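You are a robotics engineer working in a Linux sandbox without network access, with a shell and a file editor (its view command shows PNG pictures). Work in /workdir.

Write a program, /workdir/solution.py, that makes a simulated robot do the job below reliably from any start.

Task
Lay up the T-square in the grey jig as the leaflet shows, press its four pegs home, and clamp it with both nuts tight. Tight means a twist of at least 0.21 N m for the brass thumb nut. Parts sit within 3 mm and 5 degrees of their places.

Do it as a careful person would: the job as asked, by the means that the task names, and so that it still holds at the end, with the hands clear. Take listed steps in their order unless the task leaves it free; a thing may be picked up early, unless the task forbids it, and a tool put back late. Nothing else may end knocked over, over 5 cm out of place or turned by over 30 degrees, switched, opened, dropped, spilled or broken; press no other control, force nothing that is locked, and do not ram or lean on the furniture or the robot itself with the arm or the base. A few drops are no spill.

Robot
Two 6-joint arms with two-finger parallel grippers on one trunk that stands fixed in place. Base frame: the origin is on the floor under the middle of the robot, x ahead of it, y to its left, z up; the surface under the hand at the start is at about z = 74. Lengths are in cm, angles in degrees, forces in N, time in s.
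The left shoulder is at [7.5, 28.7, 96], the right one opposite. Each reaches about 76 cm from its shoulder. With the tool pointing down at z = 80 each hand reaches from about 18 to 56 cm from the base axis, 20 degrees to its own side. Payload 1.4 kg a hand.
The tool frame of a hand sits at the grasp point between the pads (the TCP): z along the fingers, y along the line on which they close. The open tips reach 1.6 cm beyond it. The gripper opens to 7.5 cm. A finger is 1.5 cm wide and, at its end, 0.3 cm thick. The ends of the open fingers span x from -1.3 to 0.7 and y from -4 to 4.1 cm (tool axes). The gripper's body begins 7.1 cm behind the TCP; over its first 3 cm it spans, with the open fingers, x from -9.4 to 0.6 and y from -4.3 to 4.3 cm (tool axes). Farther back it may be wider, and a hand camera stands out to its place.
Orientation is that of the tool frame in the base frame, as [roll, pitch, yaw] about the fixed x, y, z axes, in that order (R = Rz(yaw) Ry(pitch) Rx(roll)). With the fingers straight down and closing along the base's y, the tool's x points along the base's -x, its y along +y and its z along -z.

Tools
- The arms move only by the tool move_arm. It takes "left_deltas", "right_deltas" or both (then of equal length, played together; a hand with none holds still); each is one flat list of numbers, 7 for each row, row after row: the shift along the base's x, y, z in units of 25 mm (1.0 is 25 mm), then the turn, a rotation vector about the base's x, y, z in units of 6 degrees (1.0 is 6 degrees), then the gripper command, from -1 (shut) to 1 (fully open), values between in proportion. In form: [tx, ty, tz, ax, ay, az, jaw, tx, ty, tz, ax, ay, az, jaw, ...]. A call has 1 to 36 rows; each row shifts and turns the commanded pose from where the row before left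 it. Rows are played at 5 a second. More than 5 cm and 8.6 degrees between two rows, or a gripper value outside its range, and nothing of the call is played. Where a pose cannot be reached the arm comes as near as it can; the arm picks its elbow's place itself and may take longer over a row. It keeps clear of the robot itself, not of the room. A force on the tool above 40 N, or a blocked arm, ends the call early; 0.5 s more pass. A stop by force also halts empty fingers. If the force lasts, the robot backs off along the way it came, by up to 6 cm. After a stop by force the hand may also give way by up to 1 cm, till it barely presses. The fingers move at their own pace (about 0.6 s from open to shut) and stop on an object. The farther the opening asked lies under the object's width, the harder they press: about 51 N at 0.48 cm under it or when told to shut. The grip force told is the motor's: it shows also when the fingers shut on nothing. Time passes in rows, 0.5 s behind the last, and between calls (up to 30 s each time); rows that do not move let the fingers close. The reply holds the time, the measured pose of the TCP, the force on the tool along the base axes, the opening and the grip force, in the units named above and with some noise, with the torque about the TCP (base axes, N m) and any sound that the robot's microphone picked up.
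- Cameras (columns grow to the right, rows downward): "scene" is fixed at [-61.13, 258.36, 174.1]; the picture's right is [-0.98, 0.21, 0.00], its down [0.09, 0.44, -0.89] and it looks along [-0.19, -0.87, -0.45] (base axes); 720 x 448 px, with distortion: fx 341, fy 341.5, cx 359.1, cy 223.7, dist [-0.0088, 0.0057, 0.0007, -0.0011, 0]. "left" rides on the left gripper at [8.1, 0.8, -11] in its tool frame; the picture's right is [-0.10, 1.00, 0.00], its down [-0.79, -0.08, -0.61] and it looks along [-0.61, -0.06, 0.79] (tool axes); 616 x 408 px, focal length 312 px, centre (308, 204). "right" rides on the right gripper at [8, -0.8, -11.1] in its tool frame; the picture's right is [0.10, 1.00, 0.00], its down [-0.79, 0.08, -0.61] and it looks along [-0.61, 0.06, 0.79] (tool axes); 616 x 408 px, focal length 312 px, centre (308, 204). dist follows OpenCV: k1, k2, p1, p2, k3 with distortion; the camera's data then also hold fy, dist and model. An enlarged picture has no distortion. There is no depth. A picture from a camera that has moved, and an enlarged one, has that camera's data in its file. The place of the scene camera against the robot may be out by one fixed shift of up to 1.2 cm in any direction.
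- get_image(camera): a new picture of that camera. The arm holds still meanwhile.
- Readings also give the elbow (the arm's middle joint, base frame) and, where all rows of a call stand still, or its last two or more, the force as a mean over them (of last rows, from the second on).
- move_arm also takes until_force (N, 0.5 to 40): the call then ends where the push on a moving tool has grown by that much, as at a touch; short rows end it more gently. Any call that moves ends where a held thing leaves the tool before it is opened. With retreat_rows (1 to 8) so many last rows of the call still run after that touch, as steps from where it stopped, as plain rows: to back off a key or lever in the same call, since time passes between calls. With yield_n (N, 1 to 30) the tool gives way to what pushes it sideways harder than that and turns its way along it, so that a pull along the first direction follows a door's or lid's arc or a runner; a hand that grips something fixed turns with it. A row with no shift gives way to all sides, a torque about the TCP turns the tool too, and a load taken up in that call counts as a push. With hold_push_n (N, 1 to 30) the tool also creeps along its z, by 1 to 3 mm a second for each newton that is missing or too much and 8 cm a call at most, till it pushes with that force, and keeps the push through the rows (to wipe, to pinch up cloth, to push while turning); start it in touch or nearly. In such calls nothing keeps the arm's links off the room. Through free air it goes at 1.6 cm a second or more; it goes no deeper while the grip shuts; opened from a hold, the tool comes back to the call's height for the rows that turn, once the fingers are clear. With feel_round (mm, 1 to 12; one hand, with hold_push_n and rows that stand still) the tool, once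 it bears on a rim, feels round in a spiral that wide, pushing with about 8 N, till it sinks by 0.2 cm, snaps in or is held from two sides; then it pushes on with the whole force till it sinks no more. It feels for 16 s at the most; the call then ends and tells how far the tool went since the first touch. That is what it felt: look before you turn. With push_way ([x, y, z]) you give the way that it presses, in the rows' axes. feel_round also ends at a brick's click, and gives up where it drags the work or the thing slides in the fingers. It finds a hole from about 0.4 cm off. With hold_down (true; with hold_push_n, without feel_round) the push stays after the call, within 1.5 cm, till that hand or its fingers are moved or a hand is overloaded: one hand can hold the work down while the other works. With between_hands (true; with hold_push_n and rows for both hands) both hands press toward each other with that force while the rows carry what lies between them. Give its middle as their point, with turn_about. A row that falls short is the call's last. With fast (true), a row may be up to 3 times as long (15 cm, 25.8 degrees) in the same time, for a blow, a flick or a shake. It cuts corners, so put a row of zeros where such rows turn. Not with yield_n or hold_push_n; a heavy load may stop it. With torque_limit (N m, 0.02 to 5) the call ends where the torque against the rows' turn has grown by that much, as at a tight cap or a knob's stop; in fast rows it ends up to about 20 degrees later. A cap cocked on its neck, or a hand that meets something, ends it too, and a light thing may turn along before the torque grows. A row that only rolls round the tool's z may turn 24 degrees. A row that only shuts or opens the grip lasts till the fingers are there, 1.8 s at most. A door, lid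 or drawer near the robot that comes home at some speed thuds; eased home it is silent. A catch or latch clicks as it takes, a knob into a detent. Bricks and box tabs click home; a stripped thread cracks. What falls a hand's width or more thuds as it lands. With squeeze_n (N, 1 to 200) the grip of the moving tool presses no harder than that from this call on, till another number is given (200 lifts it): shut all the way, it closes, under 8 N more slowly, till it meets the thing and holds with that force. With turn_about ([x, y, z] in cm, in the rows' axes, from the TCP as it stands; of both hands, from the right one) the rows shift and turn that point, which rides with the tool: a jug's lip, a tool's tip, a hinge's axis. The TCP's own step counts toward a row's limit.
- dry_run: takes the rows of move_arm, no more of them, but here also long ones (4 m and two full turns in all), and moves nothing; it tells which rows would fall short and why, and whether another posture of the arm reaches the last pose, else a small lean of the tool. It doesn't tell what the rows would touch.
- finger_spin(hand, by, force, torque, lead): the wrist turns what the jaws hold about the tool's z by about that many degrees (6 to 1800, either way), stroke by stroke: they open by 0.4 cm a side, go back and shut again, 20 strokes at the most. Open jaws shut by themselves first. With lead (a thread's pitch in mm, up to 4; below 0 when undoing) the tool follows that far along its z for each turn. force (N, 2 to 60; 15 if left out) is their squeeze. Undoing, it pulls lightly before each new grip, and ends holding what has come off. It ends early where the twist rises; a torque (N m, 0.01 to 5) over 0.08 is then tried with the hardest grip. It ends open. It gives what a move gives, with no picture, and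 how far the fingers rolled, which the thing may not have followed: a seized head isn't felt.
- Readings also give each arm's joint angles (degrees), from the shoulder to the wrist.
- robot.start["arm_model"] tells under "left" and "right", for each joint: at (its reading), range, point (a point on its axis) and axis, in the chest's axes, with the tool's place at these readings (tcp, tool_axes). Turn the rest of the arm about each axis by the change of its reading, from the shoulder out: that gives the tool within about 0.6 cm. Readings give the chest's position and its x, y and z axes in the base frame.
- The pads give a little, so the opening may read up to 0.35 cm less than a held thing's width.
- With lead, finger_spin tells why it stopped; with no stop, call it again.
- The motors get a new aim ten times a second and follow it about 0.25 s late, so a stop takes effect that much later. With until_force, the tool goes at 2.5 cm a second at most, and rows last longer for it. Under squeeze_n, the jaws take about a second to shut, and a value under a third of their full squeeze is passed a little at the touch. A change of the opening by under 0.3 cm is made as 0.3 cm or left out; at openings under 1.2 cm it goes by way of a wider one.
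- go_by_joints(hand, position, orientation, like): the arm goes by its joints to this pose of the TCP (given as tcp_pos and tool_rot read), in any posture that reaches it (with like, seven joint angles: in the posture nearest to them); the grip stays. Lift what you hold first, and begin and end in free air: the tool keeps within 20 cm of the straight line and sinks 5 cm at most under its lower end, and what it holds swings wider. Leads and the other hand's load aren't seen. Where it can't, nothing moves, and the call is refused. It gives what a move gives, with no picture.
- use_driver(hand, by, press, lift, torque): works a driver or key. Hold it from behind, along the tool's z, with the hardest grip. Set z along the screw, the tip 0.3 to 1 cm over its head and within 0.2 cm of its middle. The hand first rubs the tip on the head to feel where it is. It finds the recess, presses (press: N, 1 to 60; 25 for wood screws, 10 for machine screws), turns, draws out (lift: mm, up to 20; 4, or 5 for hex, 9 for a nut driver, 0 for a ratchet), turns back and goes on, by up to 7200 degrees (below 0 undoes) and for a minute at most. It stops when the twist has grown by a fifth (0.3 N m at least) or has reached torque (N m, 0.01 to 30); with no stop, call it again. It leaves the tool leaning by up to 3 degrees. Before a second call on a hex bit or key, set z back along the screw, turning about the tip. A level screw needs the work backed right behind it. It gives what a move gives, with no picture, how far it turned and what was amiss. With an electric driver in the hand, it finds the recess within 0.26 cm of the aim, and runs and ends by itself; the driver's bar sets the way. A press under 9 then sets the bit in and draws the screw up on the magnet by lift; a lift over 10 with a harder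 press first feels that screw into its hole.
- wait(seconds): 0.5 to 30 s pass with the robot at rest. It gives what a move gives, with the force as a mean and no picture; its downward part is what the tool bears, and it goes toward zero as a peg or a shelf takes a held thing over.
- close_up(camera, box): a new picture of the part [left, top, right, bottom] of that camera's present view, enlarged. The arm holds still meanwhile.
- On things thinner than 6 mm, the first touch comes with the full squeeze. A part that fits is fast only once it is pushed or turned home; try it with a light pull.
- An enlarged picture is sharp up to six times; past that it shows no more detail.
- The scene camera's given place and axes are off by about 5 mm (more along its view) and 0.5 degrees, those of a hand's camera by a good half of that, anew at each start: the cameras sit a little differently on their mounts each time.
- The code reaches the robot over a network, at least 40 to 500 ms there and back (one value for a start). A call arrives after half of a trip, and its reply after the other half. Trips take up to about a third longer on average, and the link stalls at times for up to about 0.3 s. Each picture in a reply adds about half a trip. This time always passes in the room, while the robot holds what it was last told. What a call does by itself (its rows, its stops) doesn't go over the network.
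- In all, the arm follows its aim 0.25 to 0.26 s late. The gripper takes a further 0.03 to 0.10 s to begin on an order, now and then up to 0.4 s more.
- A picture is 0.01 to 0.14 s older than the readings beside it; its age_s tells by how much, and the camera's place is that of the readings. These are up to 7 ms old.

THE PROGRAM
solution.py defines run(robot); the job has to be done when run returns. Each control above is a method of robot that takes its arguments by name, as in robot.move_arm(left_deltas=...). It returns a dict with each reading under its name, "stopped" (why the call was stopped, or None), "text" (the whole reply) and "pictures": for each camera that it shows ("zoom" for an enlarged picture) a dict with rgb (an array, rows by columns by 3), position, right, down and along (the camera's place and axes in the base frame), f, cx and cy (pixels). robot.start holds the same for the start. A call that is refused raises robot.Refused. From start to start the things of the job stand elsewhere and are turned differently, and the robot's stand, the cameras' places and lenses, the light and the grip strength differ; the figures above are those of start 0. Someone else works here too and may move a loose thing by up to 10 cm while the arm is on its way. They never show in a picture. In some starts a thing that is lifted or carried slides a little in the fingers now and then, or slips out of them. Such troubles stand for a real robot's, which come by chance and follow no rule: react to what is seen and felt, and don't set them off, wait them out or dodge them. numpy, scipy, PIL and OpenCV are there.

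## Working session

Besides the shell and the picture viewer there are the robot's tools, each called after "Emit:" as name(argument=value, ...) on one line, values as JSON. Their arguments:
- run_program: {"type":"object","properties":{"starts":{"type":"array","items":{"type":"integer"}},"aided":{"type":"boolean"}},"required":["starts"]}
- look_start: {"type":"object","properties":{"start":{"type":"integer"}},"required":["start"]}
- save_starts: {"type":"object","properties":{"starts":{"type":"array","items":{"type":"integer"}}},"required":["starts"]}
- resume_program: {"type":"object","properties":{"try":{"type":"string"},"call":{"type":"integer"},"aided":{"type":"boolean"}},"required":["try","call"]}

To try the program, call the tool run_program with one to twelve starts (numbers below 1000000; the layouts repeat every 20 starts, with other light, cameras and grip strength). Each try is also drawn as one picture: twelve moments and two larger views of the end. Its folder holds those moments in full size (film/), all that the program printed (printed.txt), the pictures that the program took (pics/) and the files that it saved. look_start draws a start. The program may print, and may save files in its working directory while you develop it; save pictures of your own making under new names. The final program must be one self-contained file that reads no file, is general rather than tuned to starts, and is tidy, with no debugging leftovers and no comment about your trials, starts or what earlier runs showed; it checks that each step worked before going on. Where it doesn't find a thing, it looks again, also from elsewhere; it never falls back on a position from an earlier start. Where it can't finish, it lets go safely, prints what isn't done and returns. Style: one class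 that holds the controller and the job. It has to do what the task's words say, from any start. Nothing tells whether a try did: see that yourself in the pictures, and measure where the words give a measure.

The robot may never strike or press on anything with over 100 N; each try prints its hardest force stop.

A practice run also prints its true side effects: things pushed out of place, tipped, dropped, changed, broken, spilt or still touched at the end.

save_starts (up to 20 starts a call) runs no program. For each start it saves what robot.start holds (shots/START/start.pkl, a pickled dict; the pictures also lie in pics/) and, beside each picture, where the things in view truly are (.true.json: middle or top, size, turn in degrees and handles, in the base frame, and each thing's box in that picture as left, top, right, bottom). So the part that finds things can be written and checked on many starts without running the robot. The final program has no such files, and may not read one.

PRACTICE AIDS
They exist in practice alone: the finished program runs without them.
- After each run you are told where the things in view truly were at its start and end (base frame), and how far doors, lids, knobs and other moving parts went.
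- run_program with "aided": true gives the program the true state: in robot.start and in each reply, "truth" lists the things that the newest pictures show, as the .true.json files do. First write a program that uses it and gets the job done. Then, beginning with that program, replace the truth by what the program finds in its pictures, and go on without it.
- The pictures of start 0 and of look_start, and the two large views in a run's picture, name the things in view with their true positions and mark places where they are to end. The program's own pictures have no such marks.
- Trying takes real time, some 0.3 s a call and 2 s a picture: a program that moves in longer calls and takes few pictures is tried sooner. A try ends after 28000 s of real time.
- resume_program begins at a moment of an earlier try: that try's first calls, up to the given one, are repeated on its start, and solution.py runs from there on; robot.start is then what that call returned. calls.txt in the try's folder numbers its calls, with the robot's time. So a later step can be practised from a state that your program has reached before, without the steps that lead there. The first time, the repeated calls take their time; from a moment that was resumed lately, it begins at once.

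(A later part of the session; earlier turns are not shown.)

```bash
cd /workdir && cat src/a_*.py src/b_*.py src/c_*.py
```

```text
"""Lays up the T-square in its jig, presses the four pegs home and clamps it with both nuts.

Lengths are in cm and angles in degrees, except inside twists (radians). A pose is a 4 x 4 matrix.
"""
import contextlib
import functools
import itertools
from types import SimpleNamespace as Record

import cv2
import numpy as np
from numpy.linalg import inv, norm
from scipy import fft
from scipy.optimize import least_squares
from scipy.spatial import ConvexHull
from scipy.spatial.transform import Rotation

X, Y, Z = np.eye(3)


# ---------------------------------------------------------------- poses

def pose(place=(0, 0, 0), axes=np.eye(3)):
    matrix = np.eye(4)
    matrix[:3, :3], matrix[:3, 3] = axes, place
    return matrix


def twist(vector):
    """The pose made of a shift and a rotation vector."""
    return pose(vector[:3], cv2.Rodrigues(np.array(vector[3:], float))[0])


def untwist(matrix):
    return np.r_[matrix[:3, 3], Rotation.from_matrix(matrix[:3, :3]).as_rotvec()]


def shift(x=0.0, y=0.0, z=0.0):
    return pose((x, y, z))


def turn(axis, degrees):
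    return twist(np.r_[0, 0, 0, axis * np.radians(degrees)])


def flat(x, y, z, yaw=0.0):
    return shift(x, y, z) @ turn(Z, yaw)


def pointing(place, heading, tilt):
    """A tool at this place, its fingers raised from straight down by tilt toward heading."""
    return flat(*place, heading) @ turn(Y, 180 - tilt)


def tipped(place, heading, tilt):
    """As pointing, but with the lowest corner of the finger tips at this place."""
    return pointing(place, heading, tilt) @ shift(-0.66, 0, -1.6)


def levelled(matrix):
    return flat(*matrix[:3, 3], yaw_of(matrix))


def apply(matrix, points):
    return np.asarray(points, float) @ matrix[:3, :3].T + matrix[:3, 3]


def gap(goal, start):
    """The shift and the rotation vector, in base axes, that lead from one pose to another."""
    return np.r_[goal[:3, 3] - start[:3, 3], untwist(goal @ inv(start))[3:]]


def yaw_of(matrix):
    return np.degrees(np.arctan2(matrix[1, 0] - matrix[0, 1], matrix[0, 0] + matrix[1, 1]))


def lean_of(matrix):
    return np.degrees(np.arccos(np.clip(matrix[2, 2], -1, 1)))


def wrap(degrees, period=360):
    return (degrees + period / 2) % period - period / 2


def unit(vectors):
    return vectors / (norm(vectors, axis=-1, keepdims=True) + 1e-12)


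def grid(*axes):
    return np.stack(np.meshgrid(*axes, indexing="ij"), -1).reshape(-1, len(axes))


def span(reach, step):
    count = int(round(reach / step))
    return np.arange(-count, count + 1) * step


# ---------------------------------------------------------------- shapes
# A shape is a set of convex solids, which hide what lies behind them, and of edge points. An edge
# point is a row: place, direction, the normals of its two faces, and a radius. A radius above
# zero marks the outline of a round rod, which depends on where it is seen from.

def solid(corners):
    corners = np.array(corners, float).reshape(-1, 3)
    planes = np.unique(ConvexHull(corners).equations.round(6), axis=0)
    return Record(solids=[(corners, planes)], edges=np.zeros((0, 13)))


def join(*shapes):
    return Record(solids=[one for shape in shapes for one in shape.solids],
                  edges=np.vstack([shape.edges for shape in shapes]))


def line(start, end, face_a, face_b, step):
    start, end = np.array(start, float), np.array(end, float)
    count = int(round(norm(end - start) / step))
    rows = [np.r_[start + (end - start) * (i + 0.5) / count, unit(end - start), face_a, face_b, 0]
            for i in range(count)]
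    return Record(solids=[], edges=np.array(rows).reshape(-1, 13))


def prism(rings, step, uprights=True):
    """A convex solid through level rings of corners, lowest first, each counter-clockwise."""
    rings = np.array(rings, float)
    ahead = np.roll(rings, -1, 1)
    sides = unit(np.cross((ahead - rings)[:-1], np.diff(rings, axis=0)))
    faces = [[-Z] * rings.shape[1], *sides, [Z] * rings.shape[1]]
    parts = [solid(rings)]
    for k, i in np.ndindex(rings.shape[:2]):
        parts.append(line(rings[k, i], ahead[k, i], faces[k][i], faces[k + 1][i], step))
        if uprights and k < len(sides):
            parts.append(line(rings[k, i], rings[k + 1, i], sides[k, i - 1], sides[k, i], step))
    return join(*parts)


def block(xs, ys, zs, step, bevel=0.0):
    (x0, x1), (y0, y1) = sorted(xs), sorted(ys)
    levels = [(zs[0], 0), (zs[1] - 1.5 * bevel, 0)] + [(zs[1], bevel)] * (bevel > 0)
    return prism([[(x0 + b, y0 + b, z), (x1 - b, y0 + b, z), (x1 - b, y1 - b, z), (x0 + b, y1 - b, z)]
                  for z, b in levels], step)


def ring(x, y, z, radius, count):
    angles = np.arange(count) * 2 * np.pi / count
    return np.c_[x + radius * np.cos(angles), y + radius * np.sin(angles), np.full(count, z)]


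def rim(x, y, z, radius, count=14, face=Z):
    """A level circle, such as the mouth of a hole."""
    along = np.cross(Z, ring(0, 0, 0, 1, count))
    faces = np.tile(np.r_[face, face, 0], (count, 1))
    return Record(solids=[], edges=np.c_[ring(x, y, z, radius, count), along, faces])


def rod(x, y, zs, radius, step):
    """An upright round rod."""
    rows = [np.r_[x, y, z, side * Z, np.zeros(6), radius]
            for z in np.arange(zs[0] + step / 2, zs[1], step) for side in (1, -1)]
    body = solid([ring(x, y, z, 0.98 * radius, 12) for z in zs])
    return Record(solids=body.solids, edges=np.array(rows))


def cone(zs, radii):
    """A short round taper, with its two rims."""
    return prism([ring(0, 0, z, radius, 14) for z, radius in zip(zs, radii)], 0.13, uprights=False)


def strip(length, width, height, holes, radius):
    """A drilled strip of wood along x, with its origin in the middle of its underside."""
    body = block((-length / 2, length / 2), (-width / 2, width / 2), (0, height), 0.3)
    return join(body, *[rim(x, y, height, r) for (x, y), r in zip(holes, np.resize(radius, len(holes)))])


# The jig's origin is under the middle of its plate; x runs along the head, y from tail to head.
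PLATE, BED, FENCE, STACK = 1.8, 2.6, 4.4, 4.65
HEAD, TAIL, STUD, STUD_TOP = 11.5, -12.0, 9.8, 7.1
BORES = (-4.75, -1.05, 1.05, 4.75)
TABLE, BOARD, BATTEN = 74.0, 0.9, 0.9
PEG_HOME, NUT_START, NUT_HOME, PITCH = 2.85, 6.55, 5.85, 0.125


def jig_shape():
    up = (PLATE, FENCE)
    parts = [block((-11.4, 11.4), (-16, 16), (0, PLATE), 0.8),
             block((-7.64, 7.64), (HEAD - 1.5, HEAD + 1.5), (PLATE, BED), 0.5),
             block((-0.9, 0.9), (HEAD + 1.94, HEAD + 2.74), up, 0.3, 0.15),
             block((-1.9, 1.9), (TAIL - 1.5, TAIL + 1.5), (PLATE, 3.55), 0.4)]
    for a in (1, -1):
        parts += [block((a * 7.64, a * 8.44), (HEAD - 2.74, HEAD + 2.74), up, 0.3, 0.15),
                  block((a * 6.2, a * 7.64), (HEAD + 1.94, HEAD + 2.74), up, 0.3, 0.15),
                  block((a * 6.2, a * 7.64), (HEAD - 1.94, HEAD - 2.74), up, 0.3, 0.15),
                  block((a * 1.94, a * 2.74), (TAIL - 1.5, TAIL + 1.5), up, 0.3, 0.15),
                  rod(a * STUD, HEAD, (PLATE, STUD_TOP - 0.15), 0.39, 0.25),
                  rim(a * STUD, HEAD, STUD_TOP, 0.3, 10)]
    return join(*parts)


def make_part(kind):
    """A loose part: its shape, size, holes, and the turn after which it looks the same."""
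    bores = [(x, 0) for x in BORES]
    size, holes, period = {
        "dark cheek": ((15.2, 3.8, 0.95), bores, 180), "red cheek": ((15.2, 3.8, 0.6), bores, 180),
        "stem": ((28, 3.8, 0.5), [(12.1, 1.05), (12.1, -1.05)], 360), "filler": ((5.7, 3.8, 0.5), [(0, 0)], 180),
        "bar": ((22.4, 3, 1.2), bores + [(-STUD, 0), (STUD, 0)], 180),
        "peg": ((0.8, 0.8, 2.9), [], 15), "nut": ((2.9, 2.9, 1.5), [(0, 0)], 30)}[kind]
    if kind == "peg":
        shape = join(rod(0, 0, (0.25, 2.65), 0.403, 0.1), cone((0, 0.25), (0.28, 0.4)), cone((2.65, 2.9), (0.4, 0.28)))
        shape.edges = shape.edges[(shape.edges[:, 12] > 0) | (np.abs(shape.edges[:, 2] - 1.45) > 1.3)]
    elif kind == "nut":
        head = [apply(turn(Z, 15), ring(0, 0, z, 1.5, 12)) for z in (0.5, 1.5)]
        shape = join(prism(head, 0.26, uprights=False), rim(0, 0, 1.5, 0.425), rod(0, 0, (0, 0.5), 0.8, 0.17))
    else:
        shape = strip(*size, holes, [0.555] * 4 + [0.46] * 2 if kind == "bar" else 0.415)
    if kind == "stem":
        shape = join(shape, *[line((-14, y, 0.5), (14, y, 0.5), Z, Z, 0.3) for y in (-1.65, 1.65)])
    return Record(kind=kind, shape=shape, size=size, holes=holes, period=period,
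                  pose=None, seat=None, home=None, lost=False, turned=0.0)


def socket_shape():
    """The little block that a peg stands in."""
    return join(block((-0.95, 0.95), (-0.95, 0.95), (0, 1), 0.15), rim(0, 0, 1, 0.44))


def finger_edges(width):
    """The finger edges that a hand's own camera sees, in the tool frame."""
    parts = []
    for a in (1, -1):
        y = a * width / 2
        for start, end, step in [((0.47, y, 1.6), (-0.46, y, 1.6), 0.12),
                                 ((-0.75, y, 1.4), (-3.03, y + a * 0.07, -1.4), 0.18),
                                 ((0.68, y + a * 0.337, 1.3), (0.885, y + a * 0.615, -1.09), 0.2),
                                 ((0.92, y + a * 0.696, -1.52), (1.132, y + a * 1.564, -4), 0.11),
                                 ((0.656, y + a * 0.03, 1.6), (0.656, y + a * 0.13, 1.6), 0.05)]:
            parts.append(line(start, end, X, X, step))
    return join(*parts)


@functools.lru_cache(64)
def gripper_shape(width, camera=False):
    """The fingers, the gripper's body and, if asked for, the camera, in the tool frame."""
    parts = [block((-9.4, 0.6), (-4.6, 4.6), (-12, -7.1), 3)]
    if camera:
        housing = [(-13, 0.6, 8.6), (-11.3, 0.6, 10), (-9.1, 8.2, 8.3)]
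        parts.append(prism([[(back, -2.2, z), (front, -2.2, z), (front, 2.2, z), (back, 2.2, z)] for z, back, front in housing], 1))
    cuts = [(-6, -6.9, 1.3, 2.5), (-4, -5.2, 1.15, 1.6), (-1.4, -3.05, 0.92, 0.65), (1.6, -0.6, 0.66, 0.3)]
    for a in (1, -1):
        rings = []
        for z, back, front, thick in cuts:
            low, high = sorted((a * width / 2, a * (width / 2 + thick)))
            rings.append([(back, low, z), (front, low, z), (front, high, z), (back, high, z)])
        parts += [prism(rings[:3], 1), prism(rings[2:], 0.4)]
    return join(*parts)


def apart(first, second):
    """Roughly how far two things are from touching; below zero if they overlap."""
    def reach(one, other):
        points = np.vstack([one.shape.edges[:, :3]] + [corners for corners, _ in one.shape.solids])
        points = apply(inv(other.pose) @ one.pose, points)
        return min((points @ planes[:, :3].T + planes[:, 3]).max(1).min() for _, planes in other.shape.solids)

    boxes = [apply(one.pose, np.vstack([corners for corners, _ in one.shape.solids])) for one in (first, second)]
    rough = max((boxes[0].min(0) - boxes[1].max(0)).max(), (boxes[1].min(0) - boxes[0].max(0)).max())
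    return rough if rough > 2 else min(reach(first, second), reach(second, first))


def placed(thing, where):
    return Record(**{**vars(thing), "pose": where})


def box_of(part, grow=0.0):
    """The corners of the box round a part."""
    length, width, height = part.size
    return apply(part.pose, grid((-length / 2 - grow, length / 2 + grow), (-width / 2 - grow, width / 2 + grow), (0, height)))

# ---------------------------------------------------------------- seeing
# A thing is a record with a shape and a pose. A shot is a record with a camera's pose and its
# views: the whole picture first, then any enlarged parts of it.

def make_view(picture):
    """A picture as brightness and two colour contrasts, all logarithmic, with its lens."""
    red, green, blue = np.log(picture["rgb"].astype(np.float32) + 25).transpose(2, 0, 1)
    colour = cv2.GaussianBlur(np.dstack([1.5 * (red - blue), 0.9 * (red + blue - 2 * green)]), (0, 0), 0.8)
    return Record(image=np.dstack([(red + green + blue) / 3, colour]), focal=picture["f"],
                  centre=np.array([picture["cx"], picture["cy"]]))


def camera_of(picture):
    axes = np.array([picture["right"], picture["down"], picture["along"]]).T
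    return pose(picture["position"], Rotation.from_matrix(axes).as_matrix())


def pixels(view, points):
    return view.centre + view.focal * points[..., :2] / np.maximum(points[..., 2:], 0.5)


def in_frame(view, where, margin=4):
    return ((where > margin) & (where < np.array(view.image.shape[1::-1]) - 1 - margin)).all(-1)


def sample(image, where):
    flat_list = where.reshape(-1, 2).astype(np.float32)
    padded = np.pad(flat_list, ((0, -len(flat_list) % 1024), (0, 0))).reshape(-1, 1024, 2)
    values = cv2.remap(image, padded, None, cv2.INTER_LINEAR)
    return values.reshape(-1, *image.shape[2:])[:len(flat_list)].reshape(where.shape[:-1] + image.shape[2:])


def hidden(thing, eye, points, grow=-0.02):
    """Which points lie behind or in the thing, grown by so much, as seen from eye."""
    local = apply(inv(thing.pose), np.vstack([eye, points]))
    covered = np.zeros(len(points), bool)
    for _, planes in thing.shape.solids:
        heights = local @ planes[:, :3].T + planes[:, 3] - grow
        a, b = heights[0], heights[1:]
        crossing = a / np.where(np.abs(a - b) < 1e-9, 1e-9, a - b)
        enters = np.where((a > 0) & (b <= 0), crossing, 0).max(1)
        leaves = np.where((a <= 0) & (b > 0), crossing, 1).min(1)
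        covered |= (enters < leaves) & ~((a > 0) & (b > 0)).any(1)
    return covered


def outline(thing, eye, others=()):
    """The places and directions of the thing's edge points that can be seen from eye."""
    rows, axes = thing.shape.edges, thing.pose[:3, :3]
    points, along = apply(thing.pose, rows[:, :3]), rows[:, 3:6] @ axes.T
    back = unit(eye - points)
    facing = np.maximum((back @ axes * rows[:, 6:9]).sum(1), (back @ axes * rows[:, 9:12]).sum(1))
    points = points + unit(np.cross(along, back)) * rows[:, 12:]
    seen = (facing > 0.08) | (rows[:, 12] > 0)
    seen[seen] = ~hidden(thing, eye, points[seen])
    for other in others:
        if other is not thing and seen.any():
            seen[seen] = ~hidden(other, eye, points[seen], getattr(other, "blur", -0.02))
    return points[seen], along[seen]


def find_edges(view, where, along, reach):
    """How far across each expected edge the likeliest real one lies (pixels), and how sure that is."""
    across = along[:, ::-1] * (-1, 1)
    steps = span(np.ceil(2.5 * reach + 3), 0.5)
    spots = where[:, None] + steps[:, None] * across[:, None]
    shade = sum(sample(view.image, spots + k * along[:, None]) for k in (-1.5, 0, 1.5)) / 3
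    slope = norm(shade[:, 5:-3] + shade[:, 6:-2] + shade[:, 7:-1] / 2
                 - shade[:, 3:-5] - shade[:, 2:-6] - shade[:, 1:-7] / 2, axis=2) / 2.5
    left, middle, right, steps = slope[:, :-2], slope[:, 1:-1], slope[:, 2:], steps[5:-5]
    sure = ((middle >= left) & (middle > right)) * middle ** 2 / (middle ** 2 + 0.08 ** 2)
    sure = sure * np.exp(-0.5 * (steps / reach) ** 2)
    best = np.arange(len(where)), (sure * np.sqrt(middle)).argmax(1)
    between = np.clip(0.5 * (left - right) / np.minimum(left - 2 * middle + right, -1e-9), -0.5, 0.5)
    return steps[best[1]] + 0.5 * between[best], sure[best]


def align(shots, things, others, pivot, spread, reaches, start=np.eye(4)):
    """The move of the things, as one body, that lays their edges on those in the shots.

    The move is expected to be within spread (three shifts, three turns) in the pivot's frame.
    reaches gives each round's search distance in pixels. Returns the move, the share of edge
    points that were met, and the move's covariance in the pivot's frame.
    """
    prior = np.diag(1 / np.r_[spread[:3], np.radians(spread[3:])] ** 2)
    seen = []
    for shot in shots:
        eye = apply(inv(start), shot.camera[:3, 3])
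        screens = [placed(other, inv(start) @ other.pose) for other in others if not any(other is thing for thing in things)]
        points, along = map(np.vstack, zip(*[outline(thing, eye, screens + list(things)) for thing in things]))
        seen.append((shot, apply(inv(pivot), points), along @ pivot[:3, :3]))
    move = inv(pivot) @ start @ pivot
    for reach in reaches:
        normal, pull, met = prior.copy(), -prior @ untwist(move), [np.zeros(5)]
        for shot, points, along in seen:
            to_camera = inv(shot.camera) @ pivot @ move
            ahead, tangent = apply(to_camera, points), along @ to_camera[:3, :3].T
            left_over = ahead[:, 2] > 2
            for view in shot.views[::-1]:
                where = pixels(view, ahead)
                use = left_over & in_frame(view, where)
                left_over = left_over & ~use
                if not use.any():
                    continue
                ray, depth = ahead[use, :2] / ahead[use, 2:], ahead[use, 2:]
                way = unit(tangent[use, :2] - ray * tangent[use, 2:])
                miss, sure = find_edges(view, where[use], way, reach * (view.focal / shot.views[0].focal) ** 0.5)
                across = way[:, ::-1] * (-1, 1)
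                rate = view.focal / depth * np.c_[across, -(across * ray).sum(1)] @ to_camera[:3, :3]
                rate = np.c_[rate, np.cross(points[use], rate)]
                normal += rate.T @ (rate * sure[:, None]) / 4
                pull += rate.T @ (sure * miss) / 4
                met.append(sure)
        move = move @ twist(np.linalg.solve(normal, pull))
    return pivot @ move @ inv(pivot), np.concatenate(met).mean(), inv(normal)


def cover(shot, view, things):
    """The part of the view that these things fill, as a mask."""
    mask = np.zeros(view.image.shape[:2], np.uint8)
    for thing in things:
        for corners, _ in thing.shape.solids:
            ahead = apply(inv(shot.camera) @ thing.pose, corners)
            if ahead[:, 2].max() > 2:
                cv2.fillConvexPoly(mask, cv2.convexHull(pixels(view, ahead).round().astype(np.int32)), 1)
    return cv2.dilate(mask, np.ones((7, 7), np.uint8)) > 0


def edge_field(view, masked, blur):
    """Edge strength times the cosine and sine of twice the edge's angle, for each pixel."""
    image = cv2.GaussianBlur(view.image, (0, 0), 0.7)
    dx, dy = cv2.Sobel(image, cv2.CV_32F, 1, 0) / 4, cv2.Sobel(image, cv2.CV_32F, 0, 1) / 4
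    xx, xy, yy = (dx * dx).sum(2), (dx * dy).sum(2), (dy * dy).sum(2)
    field = np.dstack([yy - xx, -2 * xy]) / (xx + yy + 0.15 ** 2)[..., None] * ~masked[..., None]
    return cv2.GaussianBlur(field.astype(np.float32), (0, 0), blur)


def scan(shot, view, field, points, along, shifts):
    """How well edge points agree with an edge field after each of these shifts."""
    axes = shot.camera[:3, :3]
    ahead = (apply(inv(shot.camera), points)[:, None] + shifts @ axes).astype(np.float32)
    tangent = (along @ axes).astype(np.float32)[:, None]
    ray = ahead[..., :2] / np.maximum(ahead[..., 2:], 0.5)
    u, v = (tangent[..., :2] - ray * tangent[..., 2:]).transpose(2, 0, 1)
    found = sample(field, view.centre.astype(np.float32) + np.float32(view.focal) * ray)
    return ((found[..., 0] * (u * u - v * v) + found[..., 1] * 2 * u * v) / (u * u + v * v + 1e-6)).mean(0)


def agreement(shot, field, thing, others):
    """How well a thing's long edges and, as much, its ends and holes agree with the shot's edge field."""
    points, along = outline(thing, shot.camera[:3, 3], others)
    long = np.abs(along @ thing.pose[:3, 0]) > 0.8
    return sum(scan(shot, shot.views[0], field, points[some], along[some], np.zeros((1, 3)))[0] / 2
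               for some in (long, ~long) if some.any())


def thin(points, along, count):
    keep = np.unique(np.linspace(0, len(points) - 1, count).astype(int)) if len(points) else []
    return points[keep], along[keep]


def jig_by_colour(shot, screens, floor):
    """Rough poses of the jig, from its blue fences and grey plate among the warm wood."""
    view = shot.views[0]
    warmth, free = view.image[..., 1], ~cover(shot, view, screens)
    grey = np.median(np.append(warmth[free & (warmth < 0.35)], 0))
    blue = (1 + np.tanh((grey - 0.3 - warmth) / 0.08)) * free
    cool = np.tanh((grey + 0.3 - warmth) / 0.15) * free
    fences = [grid((-8.04, 8.04), HEAD + span(2.4, 0.8), (3.2, 4.2)), grid((-6.8, 6.8), HEAD + span(2.3, 2.3)[::2], (3.2, 4.2)),
              grid((-0.5, 0.5), [HEAD + 2.3], (3.2, 4.2)), grid((-2.34, 2.34), TAIL + span(1, 1), (3.2, 4.2))]
    border = [grid((-10.6, 10.6), span(15, 3), [PLATE]), grid(span(9, 3), (-15.2, 15.2), [PLATE])]
    around = [grid((-13, 13), span(15, 3), [PLATE]), grid(span(9, 3), (-17.6, 17.6), [PLATE]),
              grid(span(4, 1), [HEAD], [BED]), grid(span(1, 1), [TAIL], [3.55])]
    tests = [(blue, np.vstack(fences)), (cool, np.vstack(border)), (-cool, np.vstack(around))]

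    def scores(tests, poses, blur):
        to_camera = inv(shot.camera) @ poses
        return sum(sample(cv2.GaussianBlur(image.astype(np.float32), (0, 0), blur), pixels(
            view, points @ to_camera[:, :3, :3].transpose(0, 2, 1) + to_camera[:, None, :3, 3])).mean(1)
            for image, points in tests)

    def stack(places, turns):
        poses = np.tile(np.eye(4), (len(places), 1, 1))
        poses[:, :3, 3], poses[:, :3, :3] = places, Rotation.from_rotvec(turns).as_matrix()
        return poses

    tries = grid(np.arange(34, 76, 1.5), span(36, 1.5), [floor], [0], [0], np.radians(np.arange(0, 360, 10)))
    wide = [(cv2.dilate(blue, np.ones((13, 13))), tests[0][1])] + tests[1:]
    marks = np.concatenate([scores(wide, stack(part[:, :3], part[:, 3:]), 5) for part in np.array_split(tries, 10)])
    rough, random = [], np.random.default_rng(0)
    for _ in range(3):
        best = tries[marks.argmax()]
        marks[(norm(tries[:, :2] - best[:2], axis=1) < 5) & (np.cos(tries[:, 5] - best[5]) > 0.9)] = -9
        base, mean, scatter = twist(best), np.zeros(6), np.diag([1.5, 1.5, 1.5, 0.06, 0.06, 0.1]) ** 2
        for blur in np.geomspace(6, 1.5, 14):
            draws = random.multivariate_normal(mean, 1.5 * scatter, 400)
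            merit = scores(tests, base @ stack(draws[:, :3], draws[:, 3:]), blur) - 0.02 * norm(draws[:, 2:5] / (2, 0.08, 0.08), axis=1) ** 2
            elite = draws[np.argsort(merit)[-60:]]
            mean, scatter = elite.mean(0), np.cov(elite.T)
        rough.append(base @ twist(mean))
    return rough



def from_above(shots, screens, plane, xs, ys):
    """The edges (as complex numbers) and the dark spots on a plane, merged from all shots."""
    points = apply(plane, grid(xs, ys, [0])).reshape(len(xs), len(ys), 3).transpose(1, 0, 2)
    edges, spots, weights = 0, 0, 1e-3
    for shot in shots:
        view, ahead = shot.views[0], apply(inv(shot.camera), points)
        where = pixels(view, ahead)
        taken = sample(cover(shot, view, [shot.gripper] + screens).astype(np.float32), where) > 0
        free = in_frame(view, where) & (ahead[..., 2] > 2) & ~taken
        image = sample(cv2.GaussianBlur(view.image, (0, 0), 0.7), where)
        dip = cv2.GaussianBlur(image[..., 0], (0, 0), 4.5) - cv2.GaussianBlur(image[..., 0], (0, 0), 1.5)
        weight = free * (shot.camera[2, 3] - plane[2, 3]) / (ahead ** 2).sum(2)
        edges = edges + weight * (edge_field(Record(image=image), ~free, 1.2) @ (1, 1j))
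        spots, weights = spots + weight * np.tanh(dip / 0.3), weights + weight
    return edges / weights, cv2.dilate(spots / weights, np.ones((3, 3)))


def search(shots, screens, thing, plane, area, count):
    """The likeliest poses, each with its merit, of a thing that lies on an area of a plane."""
    cell, top = 0.15, thing.size[2]
    xs, ys = (np.arange(low, high, cell) for low, high in area)
    edges, spots = from_above(shots, screens, plane @ shift(z=top), xs, ys)
    size = [fft.next_fast_len(n) for n in edges.shape]
    edges, spots = fft.fft2(edges.astype(np.complex64), size), fft.fft2(spots.astype(np.complex64), size)
    rows = thing.shape.edges[np.abs(thing.shape.edges[:, 2] - top) < 0.01]
    rows = rows[(rows[:, 8] < 0.5) | (rows[:, 11] < 0.5)]
    across = np.abs(rows[:, 4]) > 0.7
    share = np.where(across, 0.35 / across.sum(), 0.65 / (~across).sum())
    best, best_yaw = np.full(size, -1.0), np.zeros(size)
    for yaw in np.arange(0, thing.period, np.degrees(0.5 / thing.size[0])):
        spin, stamps = np.exp(1j * np.radians(yaw)), np.zeros((2, *size), np.complex64)
        marks = [(rows[:, :2], share * (spin * (rows[:, 3:5] @ (1, 1j))) ** 2),
                 (np.reshape(thing.holes, (-1, 2)), 0.5 / max(len(thing.holes), 1))]
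        for stamp, (places, values) in zip(stamps, marks):
            places = spin * (places @ (1, 1j)) / cell
            np.add.at(stamp, (np.rint(places.imag).astype(int) % size[0], np.rint(places.real).astype(int) % size[1]), values)
        stamps = fft.fft2(stamps).conj()
        score = fft.ifft2(edges * stamps[0] + spots * stamps[1]).real
        best_yaw[score > best], best = yaw, np.maximum(score, best)
    best, found = best[:len(ys), :len(xs)], []
    for _ in range(count):
        i, j = np.unravel_index(best.argmax(), best.shape)
        found.append((best[i, j], plane @ flat(xs[j], ys[i], 0, best_yaw[i, j])))
        best[np.hypot(*np.meshgrid(xs - xs[j], ys - ys[i])) < 0.8 * thing.size[1]] = -1
    return found


def search_pegs(shots, screens, level, area, count):
    """The likeliest places of upright pegs: a warm stripe over the shaded face of a socket."""
    places = grid(*(np.arange(low, high, 0.2) for low, high in area), [level])
    total, weights = 0, 4e-4
    for shot in shots:
        view, back = shot.views[0], shot.camera[:3, 3] - places
        toward = unit(back * (1, 1, 0))
        image = np.dstack([cv2.GaussianBlur(view.image[..., :2], (0, 0), 0.8), ~cover(shot, view, [shot.gripper] + screens)])

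        def at(nearer, aside, up):
            spots = places + nearer * toward + aside * np.cross(Z, toward) + up * Z
            return sample(image, pixels(view, apply(inv(shot.camera), spots))).T

        face, peg = (at(1, -0.4, 0.5) + at(1, 0.4, 0.5)) / 2, (at(0, 0, 2.1) + at(0, 0, 2.6)) / 2
        around = [at(2.1, 0, 0), at(0.8, -2.1, 0.5), at(0.8, 2.1, 0.5), (at(0.3, -0.7, 1) + at(0.3, 0.7, 1)) / 2]
        beside = [at(0, -0.9, 2.4), at(0, 0.9, 2.4), at(0, 0, 4.4)]
        weight = np.min([face, peg, *around, *beside], axis=0)[2] * (apply(inv(shot.camera), places)[:, 2] > 2) / (back ** 2).sum(1)
        total = total + weight * (np.tanh((np.min(around, axis=0) - face)[0] / 0.25)
                                  + np.tanh((peg - np.max(beside, axis=0))[1] / 0.15))
        weights = weights + weight
    score, found = total / weights, []
    for _ in range(count):
        found.append((score.max(), pose(places[score.argmax()])))
        score[norm(places - places[score.argmax()], axis=1) < 2] = -2
    return found


def redness(shots, points):
    """How bright and warm these points are in the shots that show them."""
    values = []
    for shot in shots:
        view = shot.views[0]
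        where = pixels(view, apply(inv(shot.camera), points))
        seen = in_frame(view, where) & ~hidden(shot.gripper, shot.camera[:3, 3], points)
        values += list(sample(view.image, where)[seen] @ (1, 1, 1))
    return np.median(values)
```

```bash
cd /workdir && cat src/d_*.py src/e_*.py src/f_*.py
```

```text
# ---------------------------------------------------------------- arms

BAND = np.array([0.34, 0.5, 0.92, 0.68, 0.6, 0.58])         # lag at which friction lets a joint go
BAND_GROWTH = np.array([0, 0.02, 0, 0.028, 0.023, 0])       # more of it for each cm of level leverage
SCATTER = np.array([0.09, 0.16, 0.27, 0.2, 0.13, 0.11])     # how unevenly a joint comes to rest
STIFFNESS = np.array([80, 80, 80, 11, 11, 11]) * np.pi / 180    # N m per degree of lag
RUN_UP = np.array([0.5, 0.6, 0.7, 0.7, 0.7, 0.7])
ELBOW_STRAIGHT = 18
SHOULDER, ELBOW = 1, 2


def make_arm(model, chest):
    """The chain of one arm's six moving joints."""
    joints = [i for i, (low, high) in enumerate(model["range"]) if high > low]
    limits = np.array(model["range"], float)[joints]
    limits[ELBOW, 0] = ELBOW_STRAIGHT
    axes = Rotation.from_matrix(np.array(model["tool_axes"]).T).as_matrix()
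    return Record(joints=joints, limits=limits, zero=np.array(model["at"])[joints],
                  points=np.array(model["point"])[joints] + chest, axes=unit(np.array(model["axis"])[joints]),
                  tool=pose(np.add(model["tcp"], chest), axes))


def forward(arm, angles):
    """The tool's pose, and its shift and turn per radian of each joint."""
    chain, points, axes = np.eye(4), [], []
    for point, axis, angle in zip(arm.points, arm.axes, np.radians(angles - arm.zero)):
        points.append(chain[:3, :3] @ point + chain[:3, 3])
        axes.append(chain[:3, :3] @ axis)
        spin = cv2.Rodrigues(axis * angle)[0]
        chain = chain @ pose(point - spin @ point, spin)
    tool = chain @ arm.tool
    return tool, np.vstack([np.cross(axes, tool[:3, 3] - points).T, np.transpose(axes)])


def friction(arm, angles):
    """How far each joint trails its aim while it moves."""
    return BAND + BAND_GROWTH * np.abs(forward(arm, angles)[1][2])


def bearing(arm, place):
    """The direction from the shoulder to a place."""
    return np.degrees(np.arctan2(place[1] - arm.points[0, 1], place[0] - arm.points[0, 0]))


def roll_of(arm, tool):
    """How far the tool's heading is turned from the direction in which the arm points."""
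    return abs(wrap(yaw_of(tool @ turn(Y, 180)) - bearing(arm, tool[:3, 3])))


def inverse(arm, goal, angles=None):
    """Joint angles for a tool pose, and the room (degrees) left to the nearest joint limit."""
    if angles is None:
        angles = np.array([bearing(arm, goal[:3, 3]) * arm.axes[0, 2], 50, 60, 60, 90, 0])
    weight = np.array([1, 1, 1, 10, 10, 10])
    for _ in range(30):
        tool, rates = forward(arm, angles)
        error, rates = gap(goal, tool) * weight, rates * weight[:, None]
        if norm(error) < 0.002:
            break
        step = np.degrees(np.linalg.solve(rates.T @ rates + 0.3 * np.eye(6), rates.T @ error))
        angles = angles + step * min(1, 20 / np.abs(step).max())
        angles[ELBOW] = max(angles[ELBOW], ELBOW_STRAIGHT - 3)
    room = np.minimum(angles - arm.limits[:, 0], arm.limits[:, 1] - angles).min()
    return angles, room if norm(error) < 0.02 else min(room, 0) - norm(error)


def between(start, goal, step=2.0, angle=6.0):
    """Evenly spaced poses along the straight way to goal, the start left out."""
    way = gap(goal, start)
    count = int(max(1, np.ceil(norm(way[:3]) / step), np.ceil(np.degrees(norm(way[3:])) / angle)))
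    return [pose(start[:3, 3] + t * way[:3], twist(t * way)[:3, :3] @ start[:3, :3])
            for t in np.arange(1, count + 1) / count]



# ---------------------------------------------------------------- the job

# Survey poses: x, y to the hand's own side, z, heading, tilt.
SURVEY = [(52, 27, 96, 0, 16), (43, 18, 95, 0, 7), (54, 9, 90, -10, 32), (44, 12, 92, -65, 10), (42, 3, 89, 15, 8)]
# For each kind of part: the finger tips' height over its underside, and their places along it, best first.
GRIPS = {"dark cheek": (0.15, [-3.5, 2.5, -4.2, 3.2]), "red cheek": (0.04, [-3.0, 2.2, -3.8, 3.0]),
         "filler": (0.04, [-0.2, -0.9, 0.5]), "bar": (0.25, [-0.5, -3.0]), "peg": (2.0, [-0.25]), "nut": (0.5, [-0.3]),
         "stem": (0.05, [-13.0])}
AROUND = grid((-2, 2), (-2.5, 2.5), (-1.5, 1.5))    # what an enlarged view takes in round a point
LEVELS = (0.2, 1.1, -0.7, 2.0, 3.1, 4.4)            # heights over the board at which a stray part may lie
STEM_SEAT = flat(0, HEAD + 1.9 - 14, 3.55, 90)
FREE_RUN = (NUT_START - NUT_HOME) / PITCH * 360     # degrees that take a nut from its start to the bar
TIGHT = 0.45                                        # N m read at the wrist, whose friction takes up to 0.15
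SEEN = 0.56                                         # share of a part's edges that a picture must show
TRIES = 5


class TSquareJob:
    """The controller for the two soft arms, and the job that they do."""

    def __init__(self, robot):
        self.robot, self.reply, self.heard = robot, robot.start, ""
        self.hands = [Record(side=side, arm=make_arm(robot.start["arm_model"][side], robot.start["chest position"]),
                             jaw=1.0, held=None, grip=None, offsets=np.zeros(6), base=np.eye(4), mount=None, aside=sign)
                      for side, sign in (("left", 1), ("right", -1))]
        self.read(robot.start)
        for hand in self.hands:
            hand.aim, hand.sent = hand.angles.copy(), hand.reading
        self.jig = Record(kind="jig", shape=jig_shape(), pose=None, home=None, lost=False)
        self.floor = TABLE + BOARD
        self.parts, self.fixtures, self.surveys = [], [], 0

    # ------------------------------------------------------------ the controller

    def read(self, reply):
        """Takes over the readings; the finely read tool pose sharpens the joint angles."""
        self.reply = reply
        self.heard += str(reply.get("heard", ""))
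        for hand in self.hands:
            axes = Rotation.from_euler("xyz", reply[hand.side + "_tool_rot"], degrees=True).as_matrix()
            hand.reading = pose(reply[hand.side + "_tcp_pos"], axes)
            angles = np.array(reply[hand.side + "_joint angles"])[hand.arm.joints]
            tool, rates = forward(hand.arm, angles)
            weight = np.array([80, 80, 80, 1400, 1400, 1400])
            rates = np.vstack([rates * weight[:, None], 1600 * np.eye(6)])
            error = np.r_[gap(hand.reading, tool) * weight, np.zeros(6)]
            hand.angles = angles + np.degrees(np.linalg.lstsq(rates, error, rcond=None)[0])
            hand.width = reply[hand.side + "_grip_width"]
            hand.force, hand.torque = np.array(reply[hand.side + "_wrist_force"]), np.array(reply[hand.side + "_torque"])
            if hand.held:
                hand.held.pose = self.tool(hand) @ hand.grip

    def other(self, hand):
        return self.hands[hand is self.hands[0]]

    def tool(self, hand, angles=None):
        """Where the tool truly is at these motor angles."""
        return hand.base @ forward(hand.arm, (hand.angles if angles is None else angles) + hand.offsets)[0]

    def solve(self, hand, goal, near=None):
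        angles, room = inverse(hand.arm, inv(hand.base) @ goal, None if near is None else near + hand.offsets)
        angles = angles - hand.offsets
        return angles, min(room, (angles - hand.arm.limits[:, 0]).min(), (hand.arm.limits[:, 1] - angles).min())

    def play(self, *plans, hold=1, **options):
        """Sends each hand, given as (hand, aims), through its aims for the joints, one for each row.

        Returns whether a torque limit among the options ended the move.
        """
        sheets, pace = {}, 3 if options.get("fast") else 1
        for hand, aims in plans:
            rows = []
            for aim in aims:
                hand.aim = np.clip(aim, *(hand.arm.limits.T + [[0.5], [-0.5]]))
                for goal in between(hand.sent, forward(hand.arm, hand.aim)[0], 4.8 * pace, 8.4 * pace):
                    way, hand.sent = gap(goal, hand.sent), goal
                    rows.append([*way[:3] / 2.5, *np.degrees(way[3:]) / 6, hand.jaw])
            sheets[hand.side] = rows, [0] * 6 + [hand.jaw]
        count = max(len(rows) for rows, _ in sheets.values()) + hold
        for first in range(0, count, 36):
            self.read(self.robot.move_arm(**options, **{
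                side + "_deltas": np.ravel((rows + [still] * count)[:count][first:first + 36]).tolist()
                for side, (rows, still) in sheets.items()}))
            reason = self.reply["stopped"] or any("reach" in key for key in self.reply) and "a row fell short"
            if reason:
                for hand, _ in plans:
                    hand.aim, hand.sent = hand.angles, hand.reading
                    self.anchor(hand, hand.angles)
                if "torque_limit" in options and "torque" in reason:
                    return True
                raise RuntimeError(f"a move ended early: {reason}")
        return False

    def anchor(self, hand, aim):
        """Ties the robot's commanded pose, which creeps over many calls, to an aim where the hand stands."""
        aim = np.clip(aim, *(hand.arm.limits.T + [[0.5], [-0.5]]))
        goal = forward(hand.arm, aim)[0]
        with contextlib.suppress(self.robot.Refused):
            self.read(self.robot.go_by_joints(
                hand=hand.side, position=goal[:3, 3].tolist(), like=list(self.reply[hand.side + "_joint angles"]),
                orientation=Rotation.from_matrix(goal[:3, :3]).as_euler("xyz", degrees=True).tolist()))
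            hand.aim, hand.sent = aim, goal

    def lead(self, hand, path, force=None):
        """Aims that draw the joints along a path against their friction, and that push with force."""
        steps = np.clip(np.diff([hand.angles, *path], axis=0) / 0.08, -1, 1)
        aims = path + steps * [friction(hand.arm, angles) for angles in path]
        if force is not None:
            aims += [self.effort(hand, angles, force) for angles in path]
        return list(aims)

    def effort(self, hand, angles, force, torque=(0, 0, 0)):
        """How far the aims must lie ahead of the joints for the tool to give a force and a torque."""
        return forward(hand.arm, angles + hand.offsets)[1].T @ np.r_[force / 100, torque] / STIFFNESS

    def trace(self, hand, goals, step=2.0, start=None):
        """The joint angles along straight ways through these tool poses."""
        path = [hand.angles if start is None else start]
        for goal in goals:
            for point in between(self.tool(hand, path[-1]), goal, step):
                angles, room = self.solve(hand, point, path[-1])
                if room < -6:
                    raise RuntimeError(f"the {hand.side} hand cannot get to {point[:3, 3].round(1)}")
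                path.append(angles)
        return np.array(path[1:])

    def travel(self, hand, *goals, step=2.0, force=None):
        """Moves along straight ways, to within a few millimetres."""
        self.play((hand, self.lead(hand, self.trace(hand, goals, step), force)), hold=2)

    def relax(self, *hands):
        self.play(*[(hand, [hand.angles]) for hand in hands], hold=0)

    def settle(self, hand, want, rates, within):
        """Brings the joints to the wanted angles as finely as friction allows.

        rates turns the joints' errors into lengths that matter. A joint stops unevenly but then
        stays put, so each try backs off and runs up only those joints that promise the best result.
        """
        rising = forward(hand.arm, want)[1][2]
        run_up = np.r_[1, -np.sign(rising[1:3]), -1, 1, 1]
        lag = np.outer((-1, 1), friction(hand.arm, want))
        for attempt in range(10):
            error = rates @ (want - hand.angles)
            if norm(error) < within * (1 + 0.08 * attempt):
                return
            if attempt and norm(error) > 2:
                raise RuntimeError(f"the {hand.side} arm does not follow")
            choices = []
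            for used in grid(*[(0, 1)] * 6)[1:]:
                some = rates * used
                step = np.linalg.solve(some.T @ some + 1e-4 * np.eye(6), some.T @ error)
                choices.append((norm(error - some @ step) ** 2 + 0.25 * norm(some * SCATTER) ** 2, used, step))
            _, used, step = min(choices, key=lambda choice: choice[0])
            way = np.where(np.abs(step) > 1.0, np.sign(step), run_up)
            ahead, behind = np.where(way > 0, lag[::-1], lag)
            target, rest = hand.angles + step, hand.angles + step + lag.mean(0)
            back = np.where(used & (np.abs(step) <= 1.0), target - way * RUN_UP + behind, rest - step)
            forth = np.where(used, target + ahead, rest)
            still = np.where(used, 0, hand.aim - rest) * (np.abs(hand.aim - rest) < 0.3 * BAND)
            self.play((hand, [aim + still for aim in (back, back, forth, forth, forth, rest)]), hold=0)
            lag[(way > 0).astype(int), np.arange(6)] += used * 0.4 * np.clip(target - hand.angles, -0.6, 0.6)

    def leverage(self, hand, angles, points, weights=(1, 1, 1), turns=3.0):
        """How far points that ride on the tool go, and how far it turns, per degree of each joint."""
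        rates = forward(hand.arm, angles + hand.offsets)[1] * np.pi / 180
        arms = np.asarray(points) - self.tool(hand, angles)[:3, 3]
        moves = [(rates[:3] + np.cross(rates[3:].T, arm).T) * np.c_[list(weights)] / len(arms) ** 0.5 for arm in arms]
        return np.vstack(moves + [turns * rates[3:]])

    def set_jaw(self, width, *hands, squeeze=200):
        for hand in hands:
            hand.jaw = float(np.clip(width / 3.75 - 1, -1, 1))
        self.play(*[(hand, []) for hand in hands], hold=2, squeeze_n=squeeze)

    # ------------------------------------------------------------ looking

    def gripper(self, hand):
        return Record(shape=gripper_shape(round(hand.width, 2)), pose=self.tool(hand), blur=0.2)

    def look(self, hand, *details):
        """A shot from the hand's camera, with an enlarged view of each set of points in details."""
        picture = self.robot.get_image(camera=hand.side)["pictures"][hand.side]
        shot = Record(camera=self.tool(hand) @ hand.mount, views=[make_view(picture)], hand=hand,
                      angles=hand.angles.copy(), gripper=self.gripper(hand))
        for points in details:
            self.enlarge(shot, points)
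        return shot

    def enlarge(self, shot, points):
        whole = shot.views[0]
        frame = np.array(whole.image.shape[1::-1])
        where = np.clip(pixels(whole, apply(inv(shot.camera), points)), 0, frame)
        size = frame * np.clip(((np.ptp(where, axis=0) + 16) / frame).max(), 1 / 5, 1 / 1.6)
        corner = np.clip((where.min(0) + where.max(0) - size) / 2, 0, frame - size)
        box = np.r_[corner, corner + size].round().astype(int).tolist()
        shot.views.append(make_view(self.robot.close_up(camera=shot.hand.side, box=box)["pictures"]["zoom"]))

    def find_mount(self, hand):
        """Measures how the camera sits on the hand, from the fingers in its picture."""
        picture = self.robot.start["pictures"][hand.side]
        hand.mount = inv(hand.reading) @ camera_of(picture)
        shot = Record(camera=self.tool(hand) @ hand.mount, views=[make_view(picture)], hand=hand)
        fingers = Record(shape=finger_edges(hand.width), pose=self.tool(hand))
        tips = [apply(fingers.pose, grid((-3, 1), a * hand.width / 2 + span(0.8, 0.8), (-1.5, 1.8))) for a in (1, -1)]
        for points in tips:
            self.enlarge(shot, points)
        whole = Record(camera=shot.camera, views=shot.views[:1])
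        field = edge_field(whole.views[0], np.zeros(whole.views[0].image.shape[:2], bool), 1.5)
        shifts = grid(span(0.8, 0.05), span(0.8, 0.05), [0]) @ shot.camera[:3, :3].T
        move = shift(*shifts[scan(whole, whole.views[0], field, *outline(fingers, shot.camera[:3, 3]), shifts).argmax()])
        for looks, reaches in ((whole, (4, 3, 3, 2, 2, 1.5)), (shot, (2, 1.5, 1.5, 1, 1))):
            move, met, _ = align([looks], [fingers], [], shot.camera, (0.25, 0.25, 0.25, 0.35, 0.35, 0.35), reaches, move)
        if met > 0.4:
            hand.mount = inv(fingers.pose) @ inv(move) @ shot.camera

    def spot_jig(self, shot, enough=0.55):
        """The jig's pose as this shot alone shows it and its covariance, or None."""
        fits = []
        for rough in jig_by_colour(shot, [shot.gripper], self.floor):
            move, met, spread = align([shot], [Record(shape=self.jig.shape, pose=rough)], [shot.gripper], rough,
                                      (1, 1, 1, 4, 4, 4), (5, 4, 4, 3, 3, 2, 2, 1.5, 1.5, 1, 1))
            if met > enough and np.trace(spread[:3, :3]) < 0.15 ** 2 and lean_of(move @ rough) < 14:
                fits.append((met, move @ rough, spread))
        return max(fits, key=lambda fit: fit[0])[1:] if fits else None

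    def calibrate(self, sightings):
        """Finds the joints' offsets that make all sightings of the jig agree, and the jig's pose."""
        mounts = [hand.mount for hand in self.hands]
        seen = [(shot, inv(shot.camera) @ found, inv(np.linalg.cholesky(spread + np.diag([0.1] * 3 + [0.003] * 3) ** 2)))
                for shot, found, spread in sightings]
        expected = np.tile([2, 2, 2, 3, 3, 4] + [0.3, 0.3, 0.5] + [0.006] * 3, 2)

        def misfit(values):
            self.jig.pose = flat(values[0], values[1], self.floor, values[2])
            for hand, mount, own in zip(self.hands, mounts, values[3:].reshape(2, -1)):
                hand.offsets, hand.base, hand.mount = own[:6], shift(*own[6:9]), twist(np.r_[0, 0, 0, own[9:]]) @ mount
            errors = [weight @ untwist(inv(self.jig.pose) @ self.tool(shot.hand, shot.angles) @ shot.hand.mount @ jig)
                      for shot, jig, weight in seen]
            return np.concatenate(errors + [values[3:] / expected])

        first = sightings[0][1]
        start = np.r_[first[:2, 3], yaw_of(first), np.zeros(24)]
        return misfit(least_squares(misfit, start, x_scale=np.r_[1, 1, 1, expected], loss="soft_l1", f_scale=2).x)

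    def survey(self):
        """Looks the work place over with both hands, finds the jig and calibrates the arms on it."""
        shots, sightings, elsewhere = [], [], shift(*np.array([-1, 2.5, 1]) * (0, 1, -1, 2)[self.surveys % 4])
        self.surveys += 1
        for hand in self.hands:
            hand.jaw = -1.0
            for x, y, z, heading, tilt in SURVEY:
                self.travel(hand, elsewhere @ pointing((x, y * hand.aside - 6, z), heading * hand.aside, tilt), step=3)
                shots.append(self.look(hand))
                found = self.spot_jig(shots[-1])
                if found:
                    sightings.append((shots[-1], *found))
            self.travel(hand, pointing((36, 30 * hand.aside, 96), 0, 5), step=3)
        if any(sum(shot.hand is hand for shot, _, _ in sightings) < 2 for hand in self.hands):
            raise RuntimeError("the jig was not found")
        self.calibrate(sightings)
        for shot in shots:
            shot.gripper.pose = self.tool(shot.hand, shot.angles)
            shot.camera = shot.gripper.pose @ shot.hand.mount
        return shots

    def find_things(self):
        """Finds the jig and then the loose parts, the big ones first."""
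        self.parts, self.fixtures = [], []
        shots, area = self.survey(), ((36, 82), (-54, 46))
        self.jig.home = self.jig.pose
        for kinds in (["bar"], ["dark cheek", "red cheek"], ["stem"], ["filler"] * 2, ["nut"] * 2, ["peg"] * 4):
            parts = [make_part(kind) for kind in kinds]
            if kinds[0] == "peg":
                found = search_pegs(shots, self.scene(), self.floor, area, len(parts))
            else:
                found = search(shots, self.scene(), parts[0], shift(z=self.floor + BATTEN * (kinds[0] != "nut")), area, len(parts))
            if found[-1][0] < {"peg": 0.9, "stem": 0.5}.get(kinds[0], 0.6):
                raise RuntimeError(f"a {kinds[0]} was not found")
            if "red cheek" in kinds:
                found.sort(key=lambda one: redness(shots, apply(one[1], grid(span(6, 1), (-1, 1), [0.8]))))
            for part, (_, where) in zip(parts, found):
                part.pose = where
                if part.kind == "peg":
                    self.fixtures.append(Record(kind="socket", shape=socket_shape(), pose=where))
            self.parts += parts
```

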